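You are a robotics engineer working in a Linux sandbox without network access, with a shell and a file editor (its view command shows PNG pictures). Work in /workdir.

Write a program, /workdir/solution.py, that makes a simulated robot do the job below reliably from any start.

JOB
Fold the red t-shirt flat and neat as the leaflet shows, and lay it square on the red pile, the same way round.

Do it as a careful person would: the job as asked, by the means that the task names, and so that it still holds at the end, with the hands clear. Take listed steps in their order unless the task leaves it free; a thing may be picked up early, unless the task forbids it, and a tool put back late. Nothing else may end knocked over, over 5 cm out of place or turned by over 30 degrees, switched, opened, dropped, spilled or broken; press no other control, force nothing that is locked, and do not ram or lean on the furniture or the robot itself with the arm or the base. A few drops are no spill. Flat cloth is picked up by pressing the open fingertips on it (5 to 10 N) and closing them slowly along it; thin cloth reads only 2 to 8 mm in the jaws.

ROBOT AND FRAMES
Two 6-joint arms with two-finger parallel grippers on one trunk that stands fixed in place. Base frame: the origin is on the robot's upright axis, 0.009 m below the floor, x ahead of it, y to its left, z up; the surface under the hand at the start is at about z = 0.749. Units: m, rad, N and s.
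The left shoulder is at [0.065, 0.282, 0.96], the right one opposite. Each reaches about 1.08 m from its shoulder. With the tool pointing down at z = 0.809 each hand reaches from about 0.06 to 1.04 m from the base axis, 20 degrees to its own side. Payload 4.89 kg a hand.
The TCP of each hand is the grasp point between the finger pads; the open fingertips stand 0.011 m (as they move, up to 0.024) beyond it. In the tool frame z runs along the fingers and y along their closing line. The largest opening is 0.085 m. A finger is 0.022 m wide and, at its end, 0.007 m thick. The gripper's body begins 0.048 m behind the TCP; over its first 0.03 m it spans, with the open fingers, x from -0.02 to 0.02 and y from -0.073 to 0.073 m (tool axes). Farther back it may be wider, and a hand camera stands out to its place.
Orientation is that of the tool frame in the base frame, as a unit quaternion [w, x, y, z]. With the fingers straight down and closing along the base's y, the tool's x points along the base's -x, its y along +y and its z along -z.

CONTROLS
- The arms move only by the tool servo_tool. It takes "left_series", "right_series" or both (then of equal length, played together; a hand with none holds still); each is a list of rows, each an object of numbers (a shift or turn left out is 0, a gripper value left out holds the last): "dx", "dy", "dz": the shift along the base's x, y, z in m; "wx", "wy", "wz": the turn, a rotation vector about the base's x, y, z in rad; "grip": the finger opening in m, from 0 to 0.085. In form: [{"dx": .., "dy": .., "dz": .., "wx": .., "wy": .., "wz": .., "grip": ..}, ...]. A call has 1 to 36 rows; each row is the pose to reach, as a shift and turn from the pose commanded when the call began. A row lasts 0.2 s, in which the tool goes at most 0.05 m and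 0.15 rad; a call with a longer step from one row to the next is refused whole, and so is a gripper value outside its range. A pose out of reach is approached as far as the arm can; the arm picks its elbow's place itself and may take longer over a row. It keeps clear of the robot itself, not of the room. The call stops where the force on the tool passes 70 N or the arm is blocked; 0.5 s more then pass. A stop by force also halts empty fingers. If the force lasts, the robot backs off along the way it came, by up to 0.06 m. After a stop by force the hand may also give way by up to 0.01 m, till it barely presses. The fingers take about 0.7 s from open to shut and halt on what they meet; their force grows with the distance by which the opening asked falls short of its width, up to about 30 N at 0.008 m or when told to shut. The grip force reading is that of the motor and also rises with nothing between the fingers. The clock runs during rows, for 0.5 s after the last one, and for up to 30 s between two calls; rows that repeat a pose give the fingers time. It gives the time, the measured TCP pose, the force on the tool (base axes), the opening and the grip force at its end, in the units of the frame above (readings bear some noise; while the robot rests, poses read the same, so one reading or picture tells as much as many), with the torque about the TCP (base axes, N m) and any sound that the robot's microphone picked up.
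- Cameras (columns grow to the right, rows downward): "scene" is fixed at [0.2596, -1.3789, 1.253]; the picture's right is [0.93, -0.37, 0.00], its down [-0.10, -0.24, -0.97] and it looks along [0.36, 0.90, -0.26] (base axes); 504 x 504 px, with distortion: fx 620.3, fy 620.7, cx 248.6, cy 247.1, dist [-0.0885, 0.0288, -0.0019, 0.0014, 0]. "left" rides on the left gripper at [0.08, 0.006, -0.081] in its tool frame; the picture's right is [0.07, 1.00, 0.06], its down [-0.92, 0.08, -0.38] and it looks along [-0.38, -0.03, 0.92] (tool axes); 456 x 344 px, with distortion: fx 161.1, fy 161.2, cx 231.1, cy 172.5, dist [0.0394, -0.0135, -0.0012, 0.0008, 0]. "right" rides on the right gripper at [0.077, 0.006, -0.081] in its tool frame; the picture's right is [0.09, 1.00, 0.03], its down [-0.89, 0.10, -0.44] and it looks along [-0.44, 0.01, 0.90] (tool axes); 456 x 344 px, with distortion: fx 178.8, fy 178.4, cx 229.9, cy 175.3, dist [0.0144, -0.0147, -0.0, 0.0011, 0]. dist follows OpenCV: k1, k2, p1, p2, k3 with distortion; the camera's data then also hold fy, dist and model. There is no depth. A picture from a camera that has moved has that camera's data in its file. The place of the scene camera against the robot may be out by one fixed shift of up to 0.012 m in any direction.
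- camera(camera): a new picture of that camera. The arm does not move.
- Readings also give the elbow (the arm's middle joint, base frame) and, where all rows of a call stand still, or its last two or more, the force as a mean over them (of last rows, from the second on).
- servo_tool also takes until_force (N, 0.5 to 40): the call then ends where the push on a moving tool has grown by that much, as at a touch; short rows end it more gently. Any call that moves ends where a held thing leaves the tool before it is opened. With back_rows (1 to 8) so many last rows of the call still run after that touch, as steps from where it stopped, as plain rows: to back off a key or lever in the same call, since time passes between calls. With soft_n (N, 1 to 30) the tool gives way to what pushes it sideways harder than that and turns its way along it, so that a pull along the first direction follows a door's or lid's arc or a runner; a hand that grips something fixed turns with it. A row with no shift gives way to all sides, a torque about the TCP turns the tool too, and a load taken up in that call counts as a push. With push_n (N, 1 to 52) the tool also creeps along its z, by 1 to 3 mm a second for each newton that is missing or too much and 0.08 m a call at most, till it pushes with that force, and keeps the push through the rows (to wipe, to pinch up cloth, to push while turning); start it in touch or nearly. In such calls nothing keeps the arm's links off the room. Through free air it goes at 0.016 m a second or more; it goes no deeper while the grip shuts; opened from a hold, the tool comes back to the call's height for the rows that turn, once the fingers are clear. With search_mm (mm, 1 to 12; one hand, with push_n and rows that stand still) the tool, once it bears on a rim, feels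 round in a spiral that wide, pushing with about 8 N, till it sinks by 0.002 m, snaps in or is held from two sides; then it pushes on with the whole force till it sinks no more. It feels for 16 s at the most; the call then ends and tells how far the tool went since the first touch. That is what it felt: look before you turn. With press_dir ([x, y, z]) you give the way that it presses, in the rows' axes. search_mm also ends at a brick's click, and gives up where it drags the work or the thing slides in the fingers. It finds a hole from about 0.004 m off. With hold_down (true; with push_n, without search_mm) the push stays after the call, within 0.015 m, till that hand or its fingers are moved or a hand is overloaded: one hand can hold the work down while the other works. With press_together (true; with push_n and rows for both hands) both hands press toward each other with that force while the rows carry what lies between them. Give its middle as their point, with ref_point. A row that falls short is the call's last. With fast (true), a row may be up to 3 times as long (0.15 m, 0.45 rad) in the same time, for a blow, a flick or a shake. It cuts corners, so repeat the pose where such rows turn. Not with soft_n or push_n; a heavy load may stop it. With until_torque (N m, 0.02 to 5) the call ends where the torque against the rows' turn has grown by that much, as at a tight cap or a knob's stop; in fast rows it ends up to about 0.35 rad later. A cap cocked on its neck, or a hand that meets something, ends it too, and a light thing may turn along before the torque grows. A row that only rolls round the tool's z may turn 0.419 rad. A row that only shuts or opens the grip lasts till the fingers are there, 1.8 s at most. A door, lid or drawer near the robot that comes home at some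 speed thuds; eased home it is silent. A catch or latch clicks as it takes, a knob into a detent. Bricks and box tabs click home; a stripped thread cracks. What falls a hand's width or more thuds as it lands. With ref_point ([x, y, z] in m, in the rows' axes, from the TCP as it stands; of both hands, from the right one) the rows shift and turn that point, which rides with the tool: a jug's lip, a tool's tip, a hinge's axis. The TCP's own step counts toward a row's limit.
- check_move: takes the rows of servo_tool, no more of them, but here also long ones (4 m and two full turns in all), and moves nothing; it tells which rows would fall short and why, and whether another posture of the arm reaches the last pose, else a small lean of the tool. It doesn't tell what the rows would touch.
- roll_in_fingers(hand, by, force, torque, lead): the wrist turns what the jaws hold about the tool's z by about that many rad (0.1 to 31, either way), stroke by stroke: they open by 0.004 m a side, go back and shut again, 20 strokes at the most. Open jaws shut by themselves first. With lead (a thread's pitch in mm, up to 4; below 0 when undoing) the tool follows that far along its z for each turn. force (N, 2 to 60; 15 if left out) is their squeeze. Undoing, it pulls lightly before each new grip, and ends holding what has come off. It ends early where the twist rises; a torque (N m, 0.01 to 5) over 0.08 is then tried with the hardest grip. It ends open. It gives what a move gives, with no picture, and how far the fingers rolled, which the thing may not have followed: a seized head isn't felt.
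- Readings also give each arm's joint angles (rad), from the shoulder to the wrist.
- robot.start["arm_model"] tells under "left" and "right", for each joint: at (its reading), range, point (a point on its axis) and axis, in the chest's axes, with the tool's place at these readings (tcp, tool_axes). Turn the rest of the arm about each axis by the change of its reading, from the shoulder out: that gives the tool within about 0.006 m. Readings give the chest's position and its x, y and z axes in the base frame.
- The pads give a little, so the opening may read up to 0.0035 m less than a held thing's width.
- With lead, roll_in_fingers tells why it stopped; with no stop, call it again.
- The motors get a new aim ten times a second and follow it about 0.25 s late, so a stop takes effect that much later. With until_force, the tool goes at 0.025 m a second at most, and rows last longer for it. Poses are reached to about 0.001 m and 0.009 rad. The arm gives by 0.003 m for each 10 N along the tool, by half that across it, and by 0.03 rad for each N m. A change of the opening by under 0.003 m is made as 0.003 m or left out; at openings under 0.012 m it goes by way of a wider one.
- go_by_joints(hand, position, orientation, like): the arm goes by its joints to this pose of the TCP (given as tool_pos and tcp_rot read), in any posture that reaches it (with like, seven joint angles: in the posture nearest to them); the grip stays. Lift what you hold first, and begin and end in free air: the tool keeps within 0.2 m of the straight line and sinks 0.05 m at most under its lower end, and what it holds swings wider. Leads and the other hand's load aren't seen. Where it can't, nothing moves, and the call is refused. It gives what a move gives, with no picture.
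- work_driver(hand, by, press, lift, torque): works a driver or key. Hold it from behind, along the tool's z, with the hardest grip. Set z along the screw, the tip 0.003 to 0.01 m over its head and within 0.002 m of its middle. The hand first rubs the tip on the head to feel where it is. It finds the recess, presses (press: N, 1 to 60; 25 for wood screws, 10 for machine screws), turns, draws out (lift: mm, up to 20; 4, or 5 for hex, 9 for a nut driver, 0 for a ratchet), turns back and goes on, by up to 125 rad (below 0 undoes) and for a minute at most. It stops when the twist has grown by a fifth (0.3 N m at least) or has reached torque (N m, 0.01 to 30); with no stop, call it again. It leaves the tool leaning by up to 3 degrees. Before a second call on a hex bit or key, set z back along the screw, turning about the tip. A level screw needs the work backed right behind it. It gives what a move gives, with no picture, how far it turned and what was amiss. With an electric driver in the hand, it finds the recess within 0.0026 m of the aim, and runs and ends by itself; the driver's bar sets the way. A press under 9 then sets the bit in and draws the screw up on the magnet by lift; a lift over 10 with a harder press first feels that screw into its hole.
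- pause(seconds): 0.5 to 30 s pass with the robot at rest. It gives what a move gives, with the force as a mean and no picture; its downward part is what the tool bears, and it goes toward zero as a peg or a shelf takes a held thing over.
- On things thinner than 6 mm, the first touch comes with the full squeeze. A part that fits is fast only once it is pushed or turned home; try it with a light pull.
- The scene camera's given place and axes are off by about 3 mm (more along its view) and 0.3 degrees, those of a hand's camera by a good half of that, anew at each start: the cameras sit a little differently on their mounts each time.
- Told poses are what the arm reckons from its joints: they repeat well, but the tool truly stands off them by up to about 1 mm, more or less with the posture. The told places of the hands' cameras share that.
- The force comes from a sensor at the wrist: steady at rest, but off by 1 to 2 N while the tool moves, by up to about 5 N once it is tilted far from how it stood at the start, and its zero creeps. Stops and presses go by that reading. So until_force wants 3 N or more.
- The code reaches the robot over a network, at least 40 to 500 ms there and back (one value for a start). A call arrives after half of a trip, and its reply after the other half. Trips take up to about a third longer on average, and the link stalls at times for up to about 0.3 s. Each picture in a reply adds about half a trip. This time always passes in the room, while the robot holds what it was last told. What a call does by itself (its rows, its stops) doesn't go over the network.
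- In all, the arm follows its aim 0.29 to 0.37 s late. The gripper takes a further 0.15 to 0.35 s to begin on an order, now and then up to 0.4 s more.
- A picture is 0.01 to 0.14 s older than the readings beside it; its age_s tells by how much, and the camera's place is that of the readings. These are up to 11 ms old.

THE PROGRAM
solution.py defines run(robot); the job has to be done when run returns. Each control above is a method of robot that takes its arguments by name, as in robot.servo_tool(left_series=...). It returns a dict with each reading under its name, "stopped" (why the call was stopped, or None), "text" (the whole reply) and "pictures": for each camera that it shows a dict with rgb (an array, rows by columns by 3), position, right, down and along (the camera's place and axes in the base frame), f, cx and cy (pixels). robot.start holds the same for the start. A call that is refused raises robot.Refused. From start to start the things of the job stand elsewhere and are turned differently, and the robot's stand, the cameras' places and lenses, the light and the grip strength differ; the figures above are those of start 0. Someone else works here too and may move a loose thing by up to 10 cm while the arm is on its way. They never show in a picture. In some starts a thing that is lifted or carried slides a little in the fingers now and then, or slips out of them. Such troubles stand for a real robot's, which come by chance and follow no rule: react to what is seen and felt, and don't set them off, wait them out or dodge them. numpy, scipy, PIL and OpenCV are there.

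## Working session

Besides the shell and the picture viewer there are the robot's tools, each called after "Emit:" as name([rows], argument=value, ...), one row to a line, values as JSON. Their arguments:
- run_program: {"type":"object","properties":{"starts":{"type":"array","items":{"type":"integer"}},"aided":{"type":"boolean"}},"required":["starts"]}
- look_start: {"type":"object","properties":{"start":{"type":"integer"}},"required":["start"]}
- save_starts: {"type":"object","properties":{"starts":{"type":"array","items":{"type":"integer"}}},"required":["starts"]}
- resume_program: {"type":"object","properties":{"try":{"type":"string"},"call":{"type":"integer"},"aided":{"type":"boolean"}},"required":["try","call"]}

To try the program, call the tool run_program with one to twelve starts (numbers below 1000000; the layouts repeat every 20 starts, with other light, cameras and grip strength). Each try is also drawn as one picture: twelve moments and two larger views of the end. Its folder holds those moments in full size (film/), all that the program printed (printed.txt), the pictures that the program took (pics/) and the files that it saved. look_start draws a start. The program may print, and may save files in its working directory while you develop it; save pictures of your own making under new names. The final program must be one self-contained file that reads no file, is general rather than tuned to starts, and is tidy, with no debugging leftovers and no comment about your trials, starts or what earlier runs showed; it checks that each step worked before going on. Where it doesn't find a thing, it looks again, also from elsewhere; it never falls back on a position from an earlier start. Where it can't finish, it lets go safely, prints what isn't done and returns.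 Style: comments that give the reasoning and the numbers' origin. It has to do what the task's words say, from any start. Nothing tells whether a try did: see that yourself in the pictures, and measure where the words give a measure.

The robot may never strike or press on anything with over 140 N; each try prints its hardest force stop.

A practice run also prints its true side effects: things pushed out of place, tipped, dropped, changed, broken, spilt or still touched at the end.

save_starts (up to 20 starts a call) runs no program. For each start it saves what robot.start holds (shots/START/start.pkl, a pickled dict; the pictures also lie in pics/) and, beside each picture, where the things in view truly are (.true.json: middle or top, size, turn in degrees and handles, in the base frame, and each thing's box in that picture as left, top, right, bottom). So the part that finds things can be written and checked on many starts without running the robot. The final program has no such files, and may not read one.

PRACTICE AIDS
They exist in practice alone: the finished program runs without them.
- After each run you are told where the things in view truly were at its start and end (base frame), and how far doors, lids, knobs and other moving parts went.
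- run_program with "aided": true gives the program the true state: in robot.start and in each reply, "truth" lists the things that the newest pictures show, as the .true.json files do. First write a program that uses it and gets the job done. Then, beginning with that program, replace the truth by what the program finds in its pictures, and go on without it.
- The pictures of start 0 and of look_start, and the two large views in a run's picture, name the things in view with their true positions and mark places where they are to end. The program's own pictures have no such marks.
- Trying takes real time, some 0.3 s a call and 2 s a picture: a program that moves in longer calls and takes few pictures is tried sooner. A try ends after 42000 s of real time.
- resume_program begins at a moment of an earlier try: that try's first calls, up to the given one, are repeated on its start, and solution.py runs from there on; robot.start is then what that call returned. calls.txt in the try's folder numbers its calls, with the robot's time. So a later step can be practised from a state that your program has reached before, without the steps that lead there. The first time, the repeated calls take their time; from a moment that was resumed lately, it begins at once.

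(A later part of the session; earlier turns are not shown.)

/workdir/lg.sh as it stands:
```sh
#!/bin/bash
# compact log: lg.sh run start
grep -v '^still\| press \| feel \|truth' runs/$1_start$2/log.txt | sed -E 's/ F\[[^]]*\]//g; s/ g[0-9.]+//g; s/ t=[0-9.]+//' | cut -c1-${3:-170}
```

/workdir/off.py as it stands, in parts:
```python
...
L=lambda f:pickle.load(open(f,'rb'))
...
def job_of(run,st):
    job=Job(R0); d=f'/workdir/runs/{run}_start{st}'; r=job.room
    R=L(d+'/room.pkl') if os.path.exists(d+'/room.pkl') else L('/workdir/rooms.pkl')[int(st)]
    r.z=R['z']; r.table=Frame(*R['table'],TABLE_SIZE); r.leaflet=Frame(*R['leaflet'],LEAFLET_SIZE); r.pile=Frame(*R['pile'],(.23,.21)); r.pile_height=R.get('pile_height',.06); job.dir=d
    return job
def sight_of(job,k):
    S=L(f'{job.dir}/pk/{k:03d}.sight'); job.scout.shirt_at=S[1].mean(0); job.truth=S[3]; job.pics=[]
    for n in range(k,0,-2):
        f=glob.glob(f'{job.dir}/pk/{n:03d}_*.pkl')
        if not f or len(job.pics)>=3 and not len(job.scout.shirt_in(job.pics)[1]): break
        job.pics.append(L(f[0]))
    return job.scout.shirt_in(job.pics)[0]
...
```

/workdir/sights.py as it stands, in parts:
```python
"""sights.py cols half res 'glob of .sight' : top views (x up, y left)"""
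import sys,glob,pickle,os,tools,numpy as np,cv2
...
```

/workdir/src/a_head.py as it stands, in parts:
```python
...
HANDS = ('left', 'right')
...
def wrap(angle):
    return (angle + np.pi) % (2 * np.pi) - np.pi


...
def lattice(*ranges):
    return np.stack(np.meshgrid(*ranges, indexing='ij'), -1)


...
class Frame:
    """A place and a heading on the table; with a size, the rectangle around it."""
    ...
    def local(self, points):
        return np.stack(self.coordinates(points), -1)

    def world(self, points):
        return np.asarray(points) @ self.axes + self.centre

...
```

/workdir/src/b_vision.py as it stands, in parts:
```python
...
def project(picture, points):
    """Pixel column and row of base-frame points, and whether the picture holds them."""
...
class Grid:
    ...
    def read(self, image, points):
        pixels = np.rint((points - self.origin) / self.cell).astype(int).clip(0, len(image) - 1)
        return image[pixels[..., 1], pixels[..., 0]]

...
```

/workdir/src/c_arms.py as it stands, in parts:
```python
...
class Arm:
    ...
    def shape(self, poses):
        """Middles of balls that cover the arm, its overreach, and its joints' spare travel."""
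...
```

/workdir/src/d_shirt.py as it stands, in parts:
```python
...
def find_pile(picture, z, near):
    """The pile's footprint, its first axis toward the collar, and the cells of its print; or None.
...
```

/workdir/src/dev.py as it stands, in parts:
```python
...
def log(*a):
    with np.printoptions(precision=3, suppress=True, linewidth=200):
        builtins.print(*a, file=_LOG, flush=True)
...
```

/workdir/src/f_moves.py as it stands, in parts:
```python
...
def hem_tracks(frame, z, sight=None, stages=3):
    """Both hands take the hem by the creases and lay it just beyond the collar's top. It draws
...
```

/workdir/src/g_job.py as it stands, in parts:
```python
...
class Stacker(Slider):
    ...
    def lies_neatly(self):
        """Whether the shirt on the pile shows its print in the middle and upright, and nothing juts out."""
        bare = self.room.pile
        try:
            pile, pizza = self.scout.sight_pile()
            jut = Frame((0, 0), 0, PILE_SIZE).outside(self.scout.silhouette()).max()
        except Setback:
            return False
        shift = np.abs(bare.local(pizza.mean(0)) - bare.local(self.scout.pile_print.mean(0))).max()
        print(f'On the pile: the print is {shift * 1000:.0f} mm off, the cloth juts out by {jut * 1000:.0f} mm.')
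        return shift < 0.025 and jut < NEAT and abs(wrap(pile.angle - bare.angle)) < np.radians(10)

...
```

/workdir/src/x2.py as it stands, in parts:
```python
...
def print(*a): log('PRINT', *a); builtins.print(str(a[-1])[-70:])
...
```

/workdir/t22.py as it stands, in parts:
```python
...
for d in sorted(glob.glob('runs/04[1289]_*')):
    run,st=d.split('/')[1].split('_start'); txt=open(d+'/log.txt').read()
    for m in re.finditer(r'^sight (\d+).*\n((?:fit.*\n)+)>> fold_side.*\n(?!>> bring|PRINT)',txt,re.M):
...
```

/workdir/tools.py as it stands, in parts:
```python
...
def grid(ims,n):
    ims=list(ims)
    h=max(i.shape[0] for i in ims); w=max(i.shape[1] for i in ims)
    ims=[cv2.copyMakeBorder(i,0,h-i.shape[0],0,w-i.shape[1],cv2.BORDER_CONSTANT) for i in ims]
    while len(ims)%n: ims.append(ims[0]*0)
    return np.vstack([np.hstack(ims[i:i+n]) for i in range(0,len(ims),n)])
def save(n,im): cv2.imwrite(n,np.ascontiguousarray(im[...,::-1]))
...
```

```bash
cd /workdir && cat > t27.py <<'E'
from off import *
import re
ims=[]
for d in sorted(glob.glob('runs/0[45][0-9]_start*')):
    run,st=d[5:].split('_start')
    if run not in ('041','042','048','049','050'): continue
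    job=job_of(run,st); lines=open(d+'/log.txt').read().split('\n'); r=job.room
    for i,l in enumerate(lines):
        if 'On the pile' not in l: continue
        pl=[x for x in lines[:i] if x.startswith('pile')][-1]; k0=int(pl.split()[1]); toe=[x for x in lines[:i] if x.startswith('toe')]
        last=int([x for x in lines[:i] if ' let_go' in x][-1].split()[0][1:])
        pic=lambda k:L(glob.glob(f'{d}/pk/{k:03d}_*.pkl')[0])
        c=np.array(re.findall(r'-?\d+\.\d*',pl)[:2],float)
        try:
            bare,pz=find_pile(pic(k0),r.z+r.pile_height-.005,c); p1=pic(last+2); new,pz1=find_pile(p1,r.z+r.pile_height+.02,c)
        except Exception as e: print(run,st,'?',e); continue
        T=np.array(eval(toe[-1].split(' ',2)[2])) if toe else np.zeros((2,2))
        print(run,st,'print',((bare.local(pz1.mean(0))-bare.local(pz.mean(0)))*1000).round(),'foot',(bare.local(new.centre)*1000).round(),(new.size*1000).round(),round(np.degrees(wrap(new.angle-bare.angle))),T[:,[0,-1]].tolist(),l[-7:])
        if run=='050' and st in('307','207','507','638'):
            g=np.arange(.18,-.18,-.001); q=bare.world(lattice(g,g)); o=[]
            for p,z in((pic(k0),-.005),(p1,.02)):
                u,v,_=project(p,np.dstack([q,np.full(q.shape[:2],r.z+r.pile_height+z)])); im=cv2.remap(p['rgb'],u.astype('f4'),v.astype('f4'),cv2.INTER_CUBIC); cv2.rectangle(im,(180-107,180-122),(180+107,180+122),(255,255,255)); o.append(im)
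            cv2.putText(o[0],st,(3,14),0,.5,(255,255,0)); ims.append(np.vstack(o))
tools.save('v/a.png',tools.grid(ims,5))
E
python3 t27.py
```

```text
041 39 print [2. 6.] foot [ 1. 10.] [236. 216.] 0 [[0, 15], [18, 41]] y 9 mm.
041 419 print [16. -2.] foot [2. 9.] [239. 215.] 1 [[-18, 4], [39, 55]]  13 mm.
041 600 print [9. 4.] foot [8. 7.] [237. 217.] -3 [[0, 11], [4, 19]] y 7 mm.
041 601 print [ 6. -6.] foot [ 5. -1.] [228. 202.] -3 [[16, 23], [8, 23]]  -1 mm.
041 602 print [ 3. -3.] foot [5. 1.] [232. 217.] -2 [[0, 13], [32, 47]] y 3 mm.
041 603 print [10. -2.] foot [0. 2.] [244. 218.] -3 [[0, 15], [17, 32]] y 5 mm.
041 604 print [3. 1.] foot [-8.  5.] [235. 209.] 2 [[0, -2], [8, 26]] y 6 mm.
041 605 print [18.  6.] foot [1. 8.] [243. 216.] 2 [[0, 9], [0, 15]]  12 mm.
041 606 print [-2. -4.] foot [1. 4.] [236. 210.] -2 [[0, 25], [23, 38]] y 3 mm.
041 607 print [24. -3.] foot [3. 9.] [234. 239.] -5 [[32, 57], [-10, 21]]  10 mm.
041 608 print [ 19. -18.] foot [3. 4.] [232. 216.] -2 [[0, 15], [24, 31]] y 1 mm.
041 609 print [ 9. -2.] foot [ 2. -2.] [234. 207.] -5 [[0, 35], [14, 29]] y 5 mm.
042 415 print [20. -8.] foot [3. 2.] [230. 209.] 2 [[8, 15], [16, 23]] y 2 mm.
042 610 print [11.  6.] foot [-2.  3.] [234. 214.] 9 [[9, -14], [7, 22]]  10 mm.
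042 611 print [-1. 13.] foot [-4.  4.] [247. 203.] 1 [[0, 15], [27, 52]] y 4 mm.
042 612 print [11. 12.] foot [12. -4.] [234. 247.] -2 [[0, 12], [32, 49]]  23 mm.
042 613 print [ 13. -16.] foot [ 2. -1.] [241. 211.] -1 [[8, 23], [18, 33]] y 4 mm.
042 614 print [ 7. -3.] foot [-3.  1.] [237. 194.] -1 [[8, 34], [2, 17]] y 4 mm.
042 615 print [  7. -21.] foot [-6. -2.] [235. 233.] 3 [[7, 15], [1, 15]]  17 mm.
042 616 print [-5.  1.] foot [-0.  8.] [232. 213.] -1 [[0, 15], [28, 52]] y 7 mm.
042 617 print [11. -3.] foot [4. 1.] [232. 198.] -4 [[0, 20], [22, 37]] y 5 mm.
042 618 print [  1. -10.] foot [ 1. -3.] [240. 212.] 0 [[0, 21], [21, 37]] y 4 mm.
042 619 print [13. -3.] foot [ 2. -4.] [239. 219.] 0 [[0, 15], [18, 41]] y 7 mm.
048 620 print [11.  5.] foot [11.  2.] [239. 213.] -4 [[0, 25], [4, 19]] y 9 mm.
048 622 print [ 5. -8.] foot [-2. -1.] [243. 212.] -3 [[0, 20], [26, 41]] y 6 mm.
048 623 print [24.  4.] foot [4. 3.] [246. 212.] -1 [[1, 15], [16, 31]] y 6 mm.
048 624 print [-4. -4.] foot [-3.  9.] [233. 213.] 1 [[0, 12], [0, 18]] y 8 mm.
048 625 print [ 9. -2.] foot [3. 0.] [236. 210.] 0 [[1, 1], [-1, 15]] y 4 mm.
048 626 print [4. 1.] foot [6. 2.] [233. 219.] -3 [[0, 25], [22, 37]] y 5 mm.
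048 628 print [ 8. -1.] foot [3. 0.] [238. 219.] -2 [[0, 15], [12, 28]] y 7 mm.
048 629 print [  1. -13.] foot [-6.  3.] [237. 202.] -2 [[8, 43], [15, 30]] y 7 mm.
048 632 ? cannot unpack non-iterable NoneType object
049 18 print [13. -0.] foot [ 2. -5.] [227. 220.] 1 [[9, 3], [7, 26]] y 6 mm.
049 507 print [31. -3.] foot [ 2. -8.] [238. 233.] 0 [[-1, 10], [9, 23]]  21 mm.
049 615 print [27.  3.] foot [1. 3.] [235. 234.] 2 [[8, 15], [16, 23]]  21 mm.
049 640 print [ 13. -11.] foot [ 6. -4.] [229. 223.] -1 [[-1, 24], [1, 15]]  13 mm.
049 642 print [ 13. -13.] foot [ 0. -0.] [239. 216.] -3 [[0, 26], [32, 47]] y 6 mm.
050 207 print [25. -9.] foot [ 3. -3.] [245. 214.] -4 [[40, 42], [-10, 13]]  11 mm.
050 219 ? cannot unpack non-iterable NoneType object
050 227 ? cannot unpack non-iterable NoneType object
050 307 print [26. -1.] foot [5. 2.] [252. 214.] -1 [[41, 58], [-2, 22]]  11 mm.
050 307 print [27.  9.] foot [5. 2.] [256. 221.] 0 [[40, 58], [-1, 22]]  13 mm.
050 415 print [19. -8.] foot [1. 4.] [246. 211.] 6 [[8, 15], [16, 23]] y 9 mm.
050 507 print [22.  5.] foot [3. 5.] [246. 222.] 4 [[-6, 11], [15, 23]]  12 mm.
050 615 print [  2. -14.] foot [5. 5.] [228. 224.] -2 [[9, 15], [15, 23]] y 8 mm.
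050 627 print [13. 11.] foot [ 0. -1.] [247. 209.] 2 [[41, 58], [-1, 22]] y 6 mm.
050 638 print [21. -2.] foot [ 2. -4.] [243. 216.] 3 [[24, 10], [0, 11]] y 9 mm.
050 643 print [ -8. -10.] foot [-1.  1.] [237. 209.] 1 [[1, 10], [9, 34]] y 1 mm.
050 644 print [4. 6.] foot [-4.  4.] [237. 216.] 4 [[15, 6], [1, 19]] y 8 mm.
050 645 print [  5. -10.] foot [-4. -3.] [243. 206.] -1 [[0, 1], [0, 15]] y 5 mm.
```

View /workdir/v/a.png

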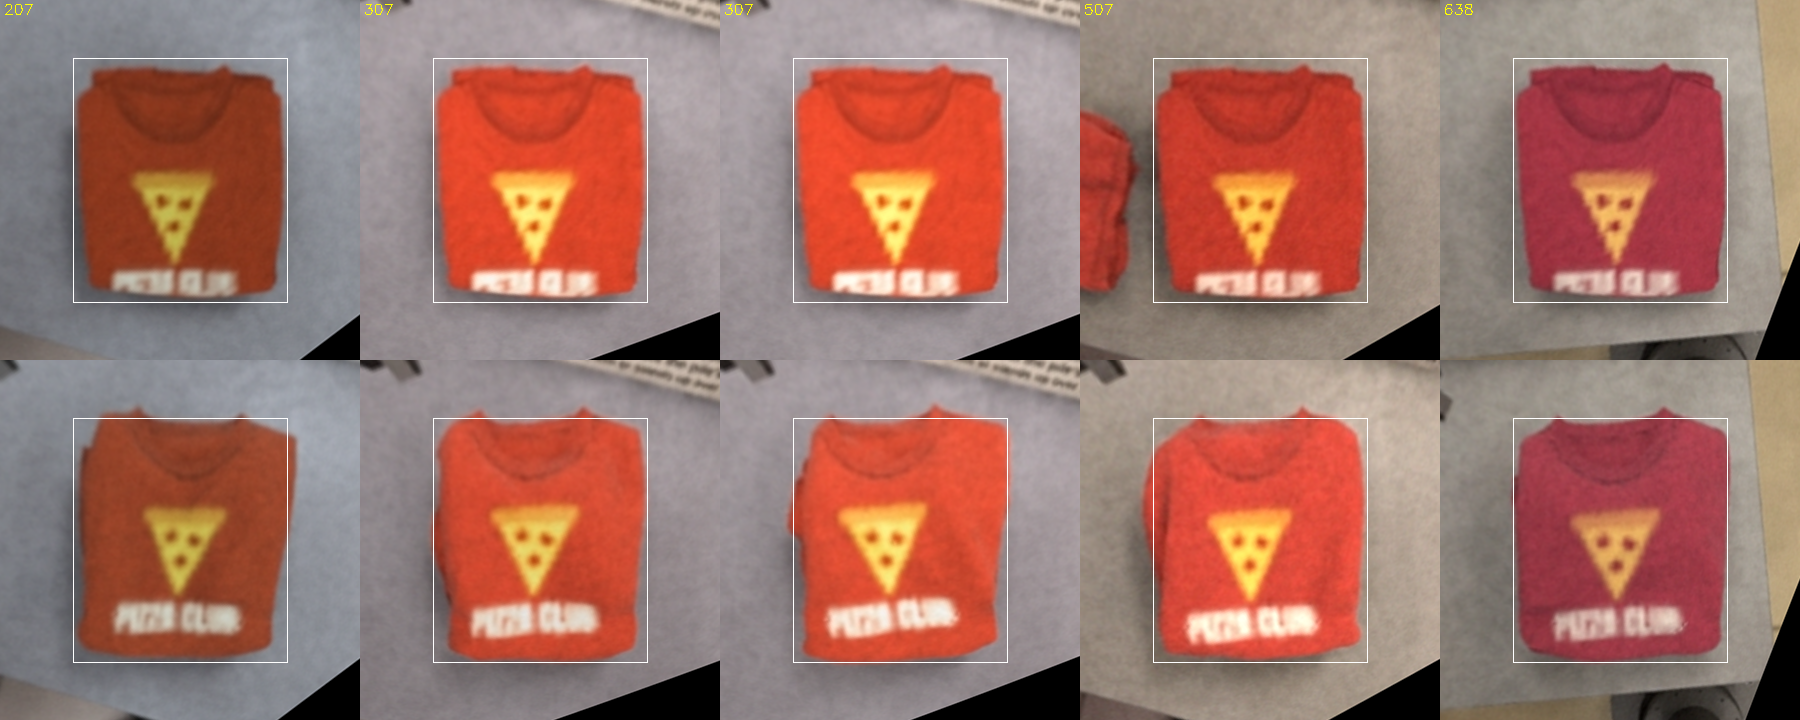

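```bash
cd /workdir && python3 - <<'E'
import glob,subprocess
fs=[[],[]]
for st,k in ((638,113),(415,126),(307,123),(307,416),(207,173),(507,125),(643,99)):
    a=sorted(glob.glob(f'runs/050_start{st}/pk/*.sight')); i=a.index(f'runs/050_start{st}/pk/{k:03d}.sight'); fs[0].append(a[i-1]); fs[1].append(a[i])
subprocess.run(['python3','sights.py','4','0.28','0.0013',*fs[0]]); subprocess.run(['cp','v/a.png','v/b.png'])
subprocess.run(['python3','sights.py','4','0.18','0.0009',*fs[1]])
E
```

```text
(no output)
```

View /workdir/v/a.png

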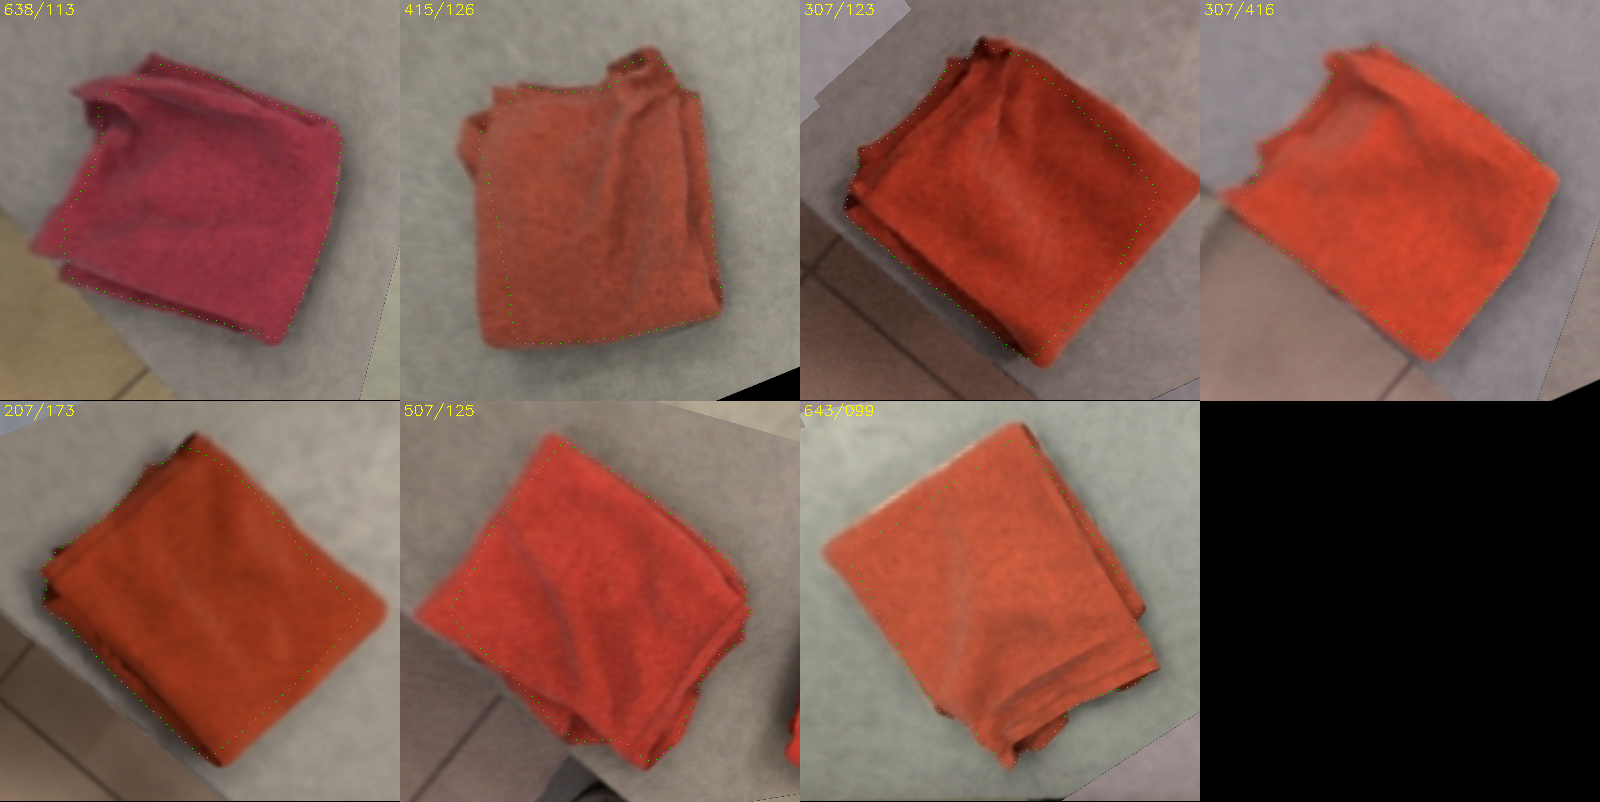

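View /workdir/v/b.png

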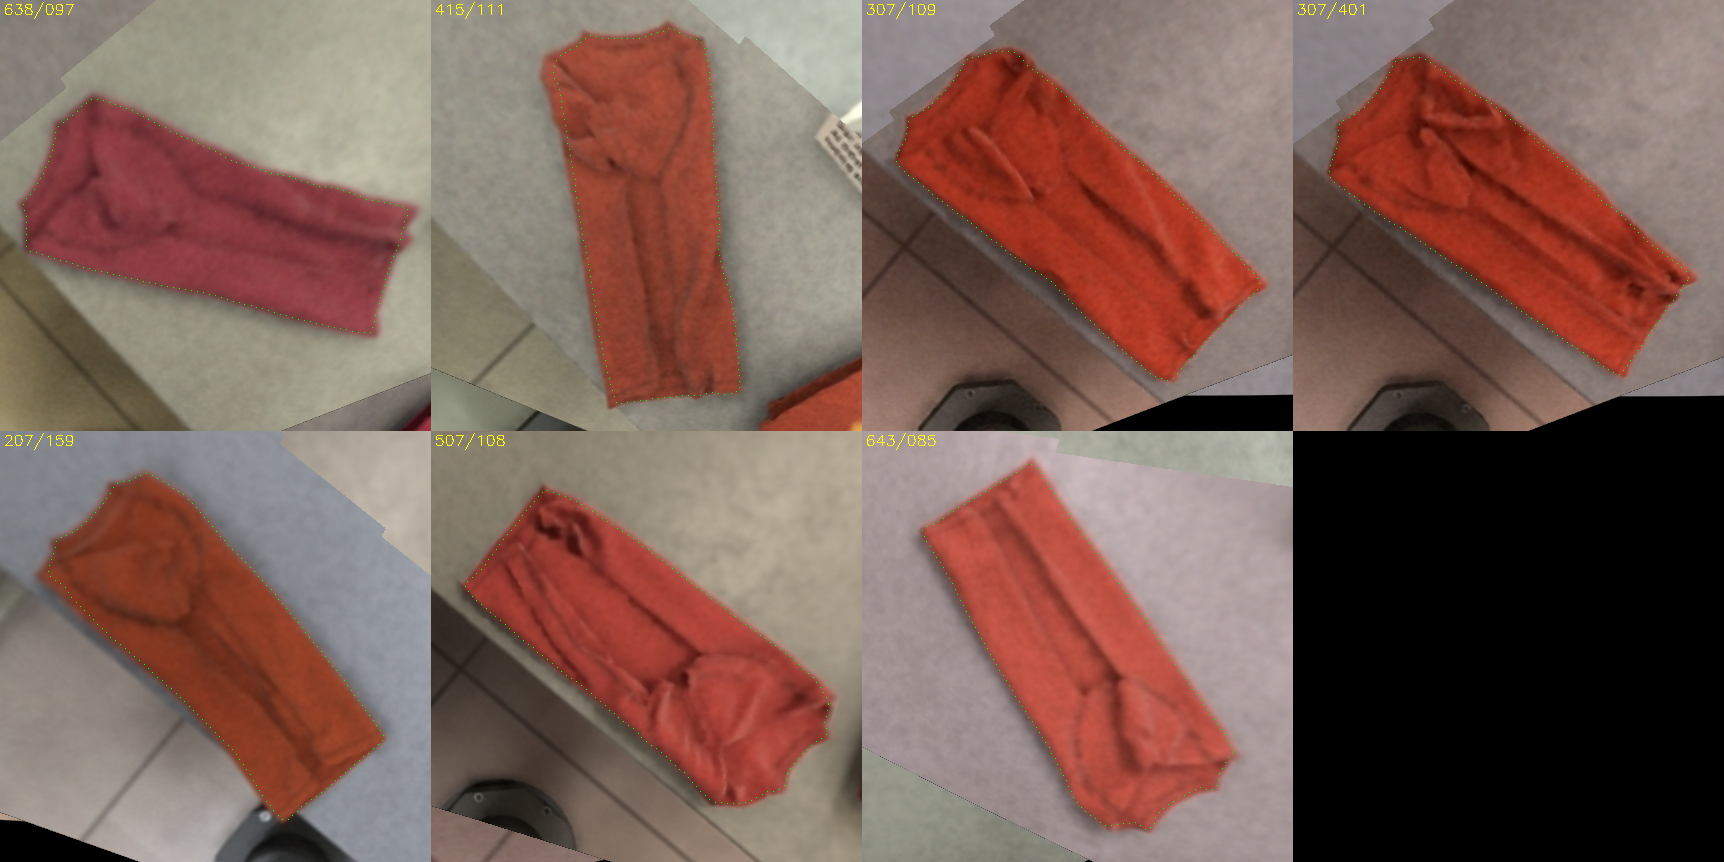

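```bash
cd /workdir && cat > t28.py <<'E'
from off import *
import re
rows=[]
for l in open('truth_end.txt'):
    w=l.split()
    if w[0] not in ('041','042','048','049','050'): continue
    v=np.array(w[2:],float); F=Frame(v[:2],np.radians(v[3]+90)); Q=F.local(v[4:].reshape(-1,3))*1000
    job=job_of(w[0],w[1]); lines=open(job.dir+'/log.txt').read().split('\n'); r=job.room
    i=[k for k,x in enumerate(lines) if '>> fold_hem' in x][-1]; k=int([x for x in lines[:i] if x.startswith('sight')][-1].split()[1])
    f=np.array(re.findall(r'-?\d+\.\d*',lines[i-1]),float); S=Frame(f[3:5],np.radians(f[5])); s=sight_of(job,k)
    c,plan=job.scout.planner.plan(hem_tracks(S,r.z,s,7)); P=np.array(list(plan.values()))
    wd=re.findall(r' w([\d.]+)',[x for x in lines[i:] if ' pinch' in x][0]); wd=dict(zip(HANDS,wd))
    H=Q[1:3][np.argsort(Q[1:3,1])]   # shirt's left on the table ends on the pile's left or right
    print(w[0],w[1].rjust(4),'cost',round(c,1),'ang',round(np.degrees(wrap(S.angle))),'pinch',np.degrees(P[:,0,4:]@S.axes[1]).round(),'end along',np.degrees(P[:,-1,4:]@S.axes[0]).round(),'across',np.degrees(P[:,-1,4:]@S.axes[1]).round(),[wd[h] for h in plan],'hem-neck',(H[:,0]-Q[3,0]).round(),H[:,1].round())
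E
python3 t28.py
```

```text
041  600 cost 0.9 ang -174 pinch [-8. -0.] end along [-25. -30.] across [ 6. 11.] ['0.0039', '0.0044'] hem-neck [ 7. 15.] [-55.  43.]
041  601 cost 4.8 ang -95 pinch [-8. 16.] end along [-12. -35.] across [10. 27.] ['0.0035', '0.0032'] hem-neck [9. 5.] [-61.  22.]
041  602 cost 3.0 ang -147 pinch [-0. -0.] end along [ -1. -25.] across [-22.  -7.] ['0.0044', '0.0044'] hem-neck [ 5. 18.] [-44.  51.]
041  603 cost 0.8 ang 180 pinch [-8. -0.] end along [-31. -25.] across [-11.  -7.] ['0.0036', '0.0044'] hem-neck [-26.  -2.] [-57.  37.]
041  604 cost 1.3 ang -157 pinch [-8. -0.] end along [  2. -11.] across [-15.   6.] ['0.0029', '0.0047'] hem-neck [-24.   4.] [-33.  69.]
041  605 cost 1.3 ang 179 pinch [-16.   8.] end along [-31. -25.] across [-11.  -7.] ['0.0029', '0.0021'] hem-neck [-29.  -3.] [-47.  81.]
041  606 cost 4.5 ang -180 pinch [-32.  16.] end along [-31. -23.] across [-11.   0.] ['0.0036', '0.0043'] hem-neck [10. 25.] [-44.  54.]
041  607 cost 3.6 ang 57 pinch [-16.   8.] end along [-43.   2.] across [ -9. -14.] ['0.0036', '0.0032'] hem-neck [-40. -23.] [-64.  76.]
041  608 cost 4.1 ang -100 pinch [-8. 16.] end along [-10. -47.] across [-4.  2.] ['0.0031', '0.0039'] hem-neck [-10.  -4.] [-37.  74.]
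041  609 cost 1.3 ang 177 pinch [-8.  8.] end along [-25. -23.] across [-6.  1.] ['0.0036', '0.0036'] hem-neck [-22.   1.] [-57.  14.]
041   39 cost 1.6 ang -171 pinch [ 0. 16.] end along [-13. -29.] across [11. 11.] ['0.0044', '0.0036'] hem-neck [-16.   6.] [-37.  56.]
042  610 cost 3.9 ang 142 pinch [0. 8.] end along [ 5. -3.] across [ 1. 25.] ['0.0032', '0.0044'] hem-neck [13. -1.] [-29.  86.]
042  611 cost 1.3 ang 179 pinch [-8. 16.] end along [-25. -23.] across [-7.  0.] ['0.004', '0.0032'] hem-neck [-13.  13.] [-39.  48.]
042  613 cost 3.3 ang -98 pinch [-16.   8.] end along [-10. -29.] across [-5. 11.] ['0.0036', '0.004'] hem-neck [-3.  3.] [-82.  38.]
042  614 cost 2.1 ang 152 pinch [0. 8.] end along [-23.   0.] across [-2. 18.] ['0.0036', '0.0044'] hem-neck [-15.  10.] [-24.  37.]
042  615 cost 109.2 ang 13 pinch [-40. -32.] end along [ -4. -12.] across [-25. -10.] ['0.0043', '0.004'] hem-neck [ -0. -19.] [-80. 108.]
042  616 cost 4.0 ang 157 pinch [ 8. 16.] end along [-23.   2.] across [-3. 16.] ['0.0036', '0.004'] hem-neck [-21.  13.] [-15.  61.]
042  617 cost 1.6 ang 137 pinch [-8.  0.] end along [-13.  -6.] across [-12.  27.] ['0.0036', '0.0044'] hem-neck [-22.  11.] [-32.  25.]
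042  618 cost 2.2 ang 177 pinch [8. 8.] end along [-23. -10.] across [1. 1.] ['0.0032', '0.0028'] hem-neck [-16. -22.] [-59.  34.]
042  619 cost 2.0 ang -171 pinch [-8. 16.] end along [-13. -30.] across [11. 11.] ['0.004', '0.004'] hem-neck [-17. -13.] [-61.  39.]
042  415 cost 11.4 ang 21 pinch [-24. -24.] end along [ 2. 43.] across [-15.   7.] ['0.0035', '0.0032'] hem-neck [-22.   1.] [-61.  90.]
048  620 cost 2.1 ang -173 pinch [-24.   0.] end along [-23. -25.] across [-1.  6.] ['0.0036', '0.0036'] hem-neck [-13.  -3.] [-56.  32.]
048  622 cost 1.8 ang -147 pinch [0. 8.] end along [ -1. -25.] across [-22.  -7.] ['0.0044', '0.0027'] hem-neck [ -9. -17.] [-51.  41.]
048  623 cost 1.4 ang -179 pinch [-16.   0.] end along [-25. -23.] across [-7. -0.] ['0.0028', '0.0036'] hem-neck [-41. -23.] [-42.  21.]
048  624 cost 1.7 ang 142 pinch [0. 8.] end along [-10.  -3.] across [ 1. 24.] ['0.0031', '0.0031'] hem-neck [14. 12.] [-47.  56.]
048  625 cost 0.7 ang 179 pinch [-8.  8.] end along [-25. -23.] across [-7.  0.] ['0.0032', '0.0036'] hem-neck [-6. -4.] [-56.  42.]
048  626 cost 5.0 ang -179 pinch [-32.   8.] end along [-25. -23.] across [-7. -0.] ['0.004', '0.0036'] hem-neck [-3.  2.] [-75.  83.]
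048  628 cost 0.8 ang -179 pinch [-8.  0.] end along [-25. -10.] across [-7. -0.] ['0.0048', '0.004'] hem-neck [-20.  -0.] [-51.  38.]
048  629 cost 2.0 ang 150 pinch [-8.  0.] end along [ -5. -10.] across [-27.  -2.] ['0.0033', '0.0036'] hem-neck [ 2. 14.] [-34.  36.]
048  632 cost 0.8 ang -171 pinch [-8. -0.] end along [-10. -24.] across [-4.  6.] ['0.0045', '0.0032'] hem-neck [-23.   0.] [-60.  56.]
050  227 cost 4.8 ang 49 pinch [-8.  8.] end along [-35.  41.] across [  0. -16.] ['0.0035', '0.0027'] hem-neck [-19. -25.] [-80.  31.]
050  627 cost 5.4 ang 52 pinch [-8.  8.] end along [-35.  40.] across [  0. -18.] ['0.0023', '0.004'] hem-neck [-39.  -4.] [-56.  45.]
050  638 cost 10.6 ang 74 pinch [-16.   8.] end along [-35.  43.] across [  0. -39.] ['0.0035', '0.0028'] hem-neck [-49. -49.] [-68.  67.]
050  415 cost 11.6 ang 7 pinch [-24. -16.] end along [23. 41.] across [-7. 15.] ['0.0023', '0.0023'] hem-neck [-58. -19.] [-38.  91.]
050  615 cost 15.6 ang 13 pinch [-32. -32.] end along [22. 42.] across [-13.  11.] ['0.004', '0.004'] hem-neck [11.  5.] [-80.  83.]
050  507 cost 5.0 ang -128 pinch [ 8. 16.] end along [ 21. -12.] across [-16.   9.] ['0.0029', '0.0035'] hem-neck [-46. -28.] [-70.   8.]
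050  643 cost 1.5 ang -147 pinch [-8. -0.] end along [ -2. -10.] across [-22.   1.] ['0.0041', '0.0041'] hem-neck [15. 22.] [-30.  44.]
050  644 cost 1.8 ang 125 pinch [-0.  8.] end along [  3. -11.] across [-12.   8.] ['0.004', '0.0026'] hem-neck [-12.  -2.] [-51.  44.]
050  645 cost 0.6 ang 178 pinch [-8. -0.] end along [-38. -25.] across [-12.  -7.] ['0.0032', '0.004'] hem-neck [-23.   5.] [-66.  27.]
050  219 cost 112.4 ang -92 pinch [ 0. 32.] end along [ 22. -46.] across [42. -4.] ['0.0036', '0.0036'] hem-neck [14. 12.] [-84.  61.]
```

```bash
cd /workdir && ./lg.sh 050 207 130 | grep '>>\|PRINT\|^sight\|^fit' | cut -c1-150 | awk '/take_off/{p=1} p' | head -100; python3 sights.py 8 0.42 0.0038 'runs/050_start207/pk/*.sight'
```

```text
>> take_off_pile cpu=144
>> trail cpu=145
sight 226 [ 0.882 -0.087] 0.0466
>> shake_out cpu=146
sight 242 [ 1.001 -0.015] 0.0498
>> shake_out cpu=148
sight 258 [ 0.888 -0.013] 0.1237
>> lay_by_hem cpu=151
fit [0.486 0.527] 0.044 [0.845 0.007] 170.3
>> SLID [ 0.856 -0.015] 170.0 [ 0.792 -0.041] 170.0
sight 271 [ 0.842 -0.045] 0.1162
>> lay_by_hem cpu=157
sight 286 [0.903 0.024] 0.1314
fit [0.486 0.527] 0.03 [0.865 0.05 ] 170.3
fit [0.486 0.367] 0.065 [ 0.853 -0.022] 170.3
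fit [0.486 0.367] 0.062 [0.877 0.113] 169.7
>> lay_by_hem cpu=160
fit [0.486 0.527] 0.03 [0.865 0.05 ] 170.3
>> SLID [0.865 0.05 ] 170.0 [0.807 0.017] 170.0
sight 299 [ 0.857 -0.011] 0.1217
fit [0.486 0.527] 0.026 [0.807 0.02 ] 171.0
fit [0.486 0.367] 0.064 [ 0.795 -0.052] 170.5
fit [0.486 0.367] 0.063 [0.817 0.082] 171.2
>> fold_side cpu=164
>> SLID [0.807 0.02 ] 171.0 [ 0.93  -0.046] 243.0
sight 312 [ 0.916 -0.054] 0.1368
fit [0.486 0.527] 0.095 [ 0.877 -0.082] 217.3
fit [0.486 0.367] 0.131 [ 0.97  -0.021] 274.7
fit [0.486 0.367] 0.109 [0.911 0.007] 202.7
>> lay_by_hem cpu=168
fit [0.486 0.527] 0.095 [ 0.877 -0.082] 217.6
>> SLID [ 0.93  -0.046] 243.0 [ 0.839 -0.027] 243.0
sight 324 [ 0.846 -0.037] 0.138
fit [0.486 0.527] 0.085 [ 0.842 -0.   ] 218.3
fit [0.486 0.367] 0.09 [ 0.879 -0.01 ] 276.0
fit [0.486 0.367] 0.096 [ 0.8  -0.05] 222.8
>> lay_by_hem cpu=179
fit [0.486 0.527] 0.095 [ 0.8   -0.051] 223.2
>> SLID [ 0.839 -0.027] 243.0 [ 0.815 -0.019] 231.0
sight 336 [ 0.839 -0.032] 0.1342
fit [0.486 0.527] 0.064 [ 0.796 -0.039] 219.8
fit [0.486 0.367] 0.09 [ 0.845 -0.097] 219.8
fit [0.486 0.367] 0.066 [ 0.795 -0.038] 219.6
>> lay_by_hem cpu=190
fit [0.486 0.527] 0.064 [ 0.796 -0.039] 219.8
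>> shake_out cpu=190
sight 352 [ 0.967 -0.039] 0.1287
>> shake_out cpu=191
sight 368 [ 0.928 -0.02 ] 0.1242
>> shake_out cpu=193
>> SLID [ 0.856 -0.015] 170.0 [ 0.939 -0.085] 206.0
sight 381 [ 0.977 -0.058] 0.1087
>> lay_by_hem cpu=195
sight 396 [0.889 0.018] 0.1284
fit [0.486 0.527] 0.035 [0.841 0.043] 170.6
fit [0.486 0.367] 0.073 [ 0.83  -0.028] 170.4
fit [0.486 0.367] 0.071 [0.853 0.113] 171.7
>> lay_by_hem cpu=199
sight 411 [0.904 0.021] 0.137
fit [0.486 0.527] 0.027 [0.868 0.045] 168.6
fit [0.486 0.367] 0.071 [ 0.855 -0.029] 170.2
fit [0.486 0.367] 0.074 [0.882 0.116] 169.1
>> fold_side cpu=204
>> SLID [0.868 0.045] 169.0 [ 0.93  -0.046] 241.0
sight 423 [ 0.922 -0.043] 0.1448
fit [0.486 0.527] 0.073 [ 0.895 -0.063] 223.8
fit [0.486 0.367] 0.124 [ 0.982 -0.039] 257.9
fit [0.486 0.367] 0.115 [ 0.845 -0.01 ] 224.2
>> shake_out cpu=209
sight 439 [ 0.962 -0.032] 0.1322
>> shake_out cpu=211
sight 455 [ 0.932 -0.01 ] 0.1239
>> lay_by_hem cpu=212
fit [0.486 0.527] 0.146 [ 0.995 -0.021] -9.8
>> SLID [ 0.856 -0.015] 170.0 [ 0.903 -0.063] 170.0
sight 468 [ 0.972 -0.054] 0.1218
>> lay_by_hem cpu=224
sight 483 [0.911 0.027] 0.1312
fit [0.486 0.527] 0.024 [0.868 0.048] 168.5
fit [0.486 0.367] 0.069 [ 0.854 -0.022] 168.1
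fit [0.486 0.367] 0.07 [0.882 0.117] 169.4
>> fold_side cpu=227
>> SLID [0.868 0.048] 168.0 [ 0.93  -0.046] 240.0
sight 496 [ 0.911 -0.044] 0.1473
fit [0.486 0.527] 0.055 [ 0.886 -0.055] 223.2
fit [0.486 0.367] 0.077 [ 0.943 -0.06 ] 239.0
fit [0.486 0.367] 0.074 [ 0.858 -0.018] 231.6
>> lay_by_hem cpu=233
fit [0.486 0.527] 0.055 [ 0.886 -0.055] 223.2
>> SLID [ 0.93  -0.046] 240.0 [ 0.91  -0.046] 336.0
sight 508 [ 0.894 -0.087] 0.1194
PRINT Not done: folding the shirt and laying it on the pile (time).
>> put_down cpu=250
>> push_home cpu=250
>> push_home cpu=250
>> push_home cpu=250
```

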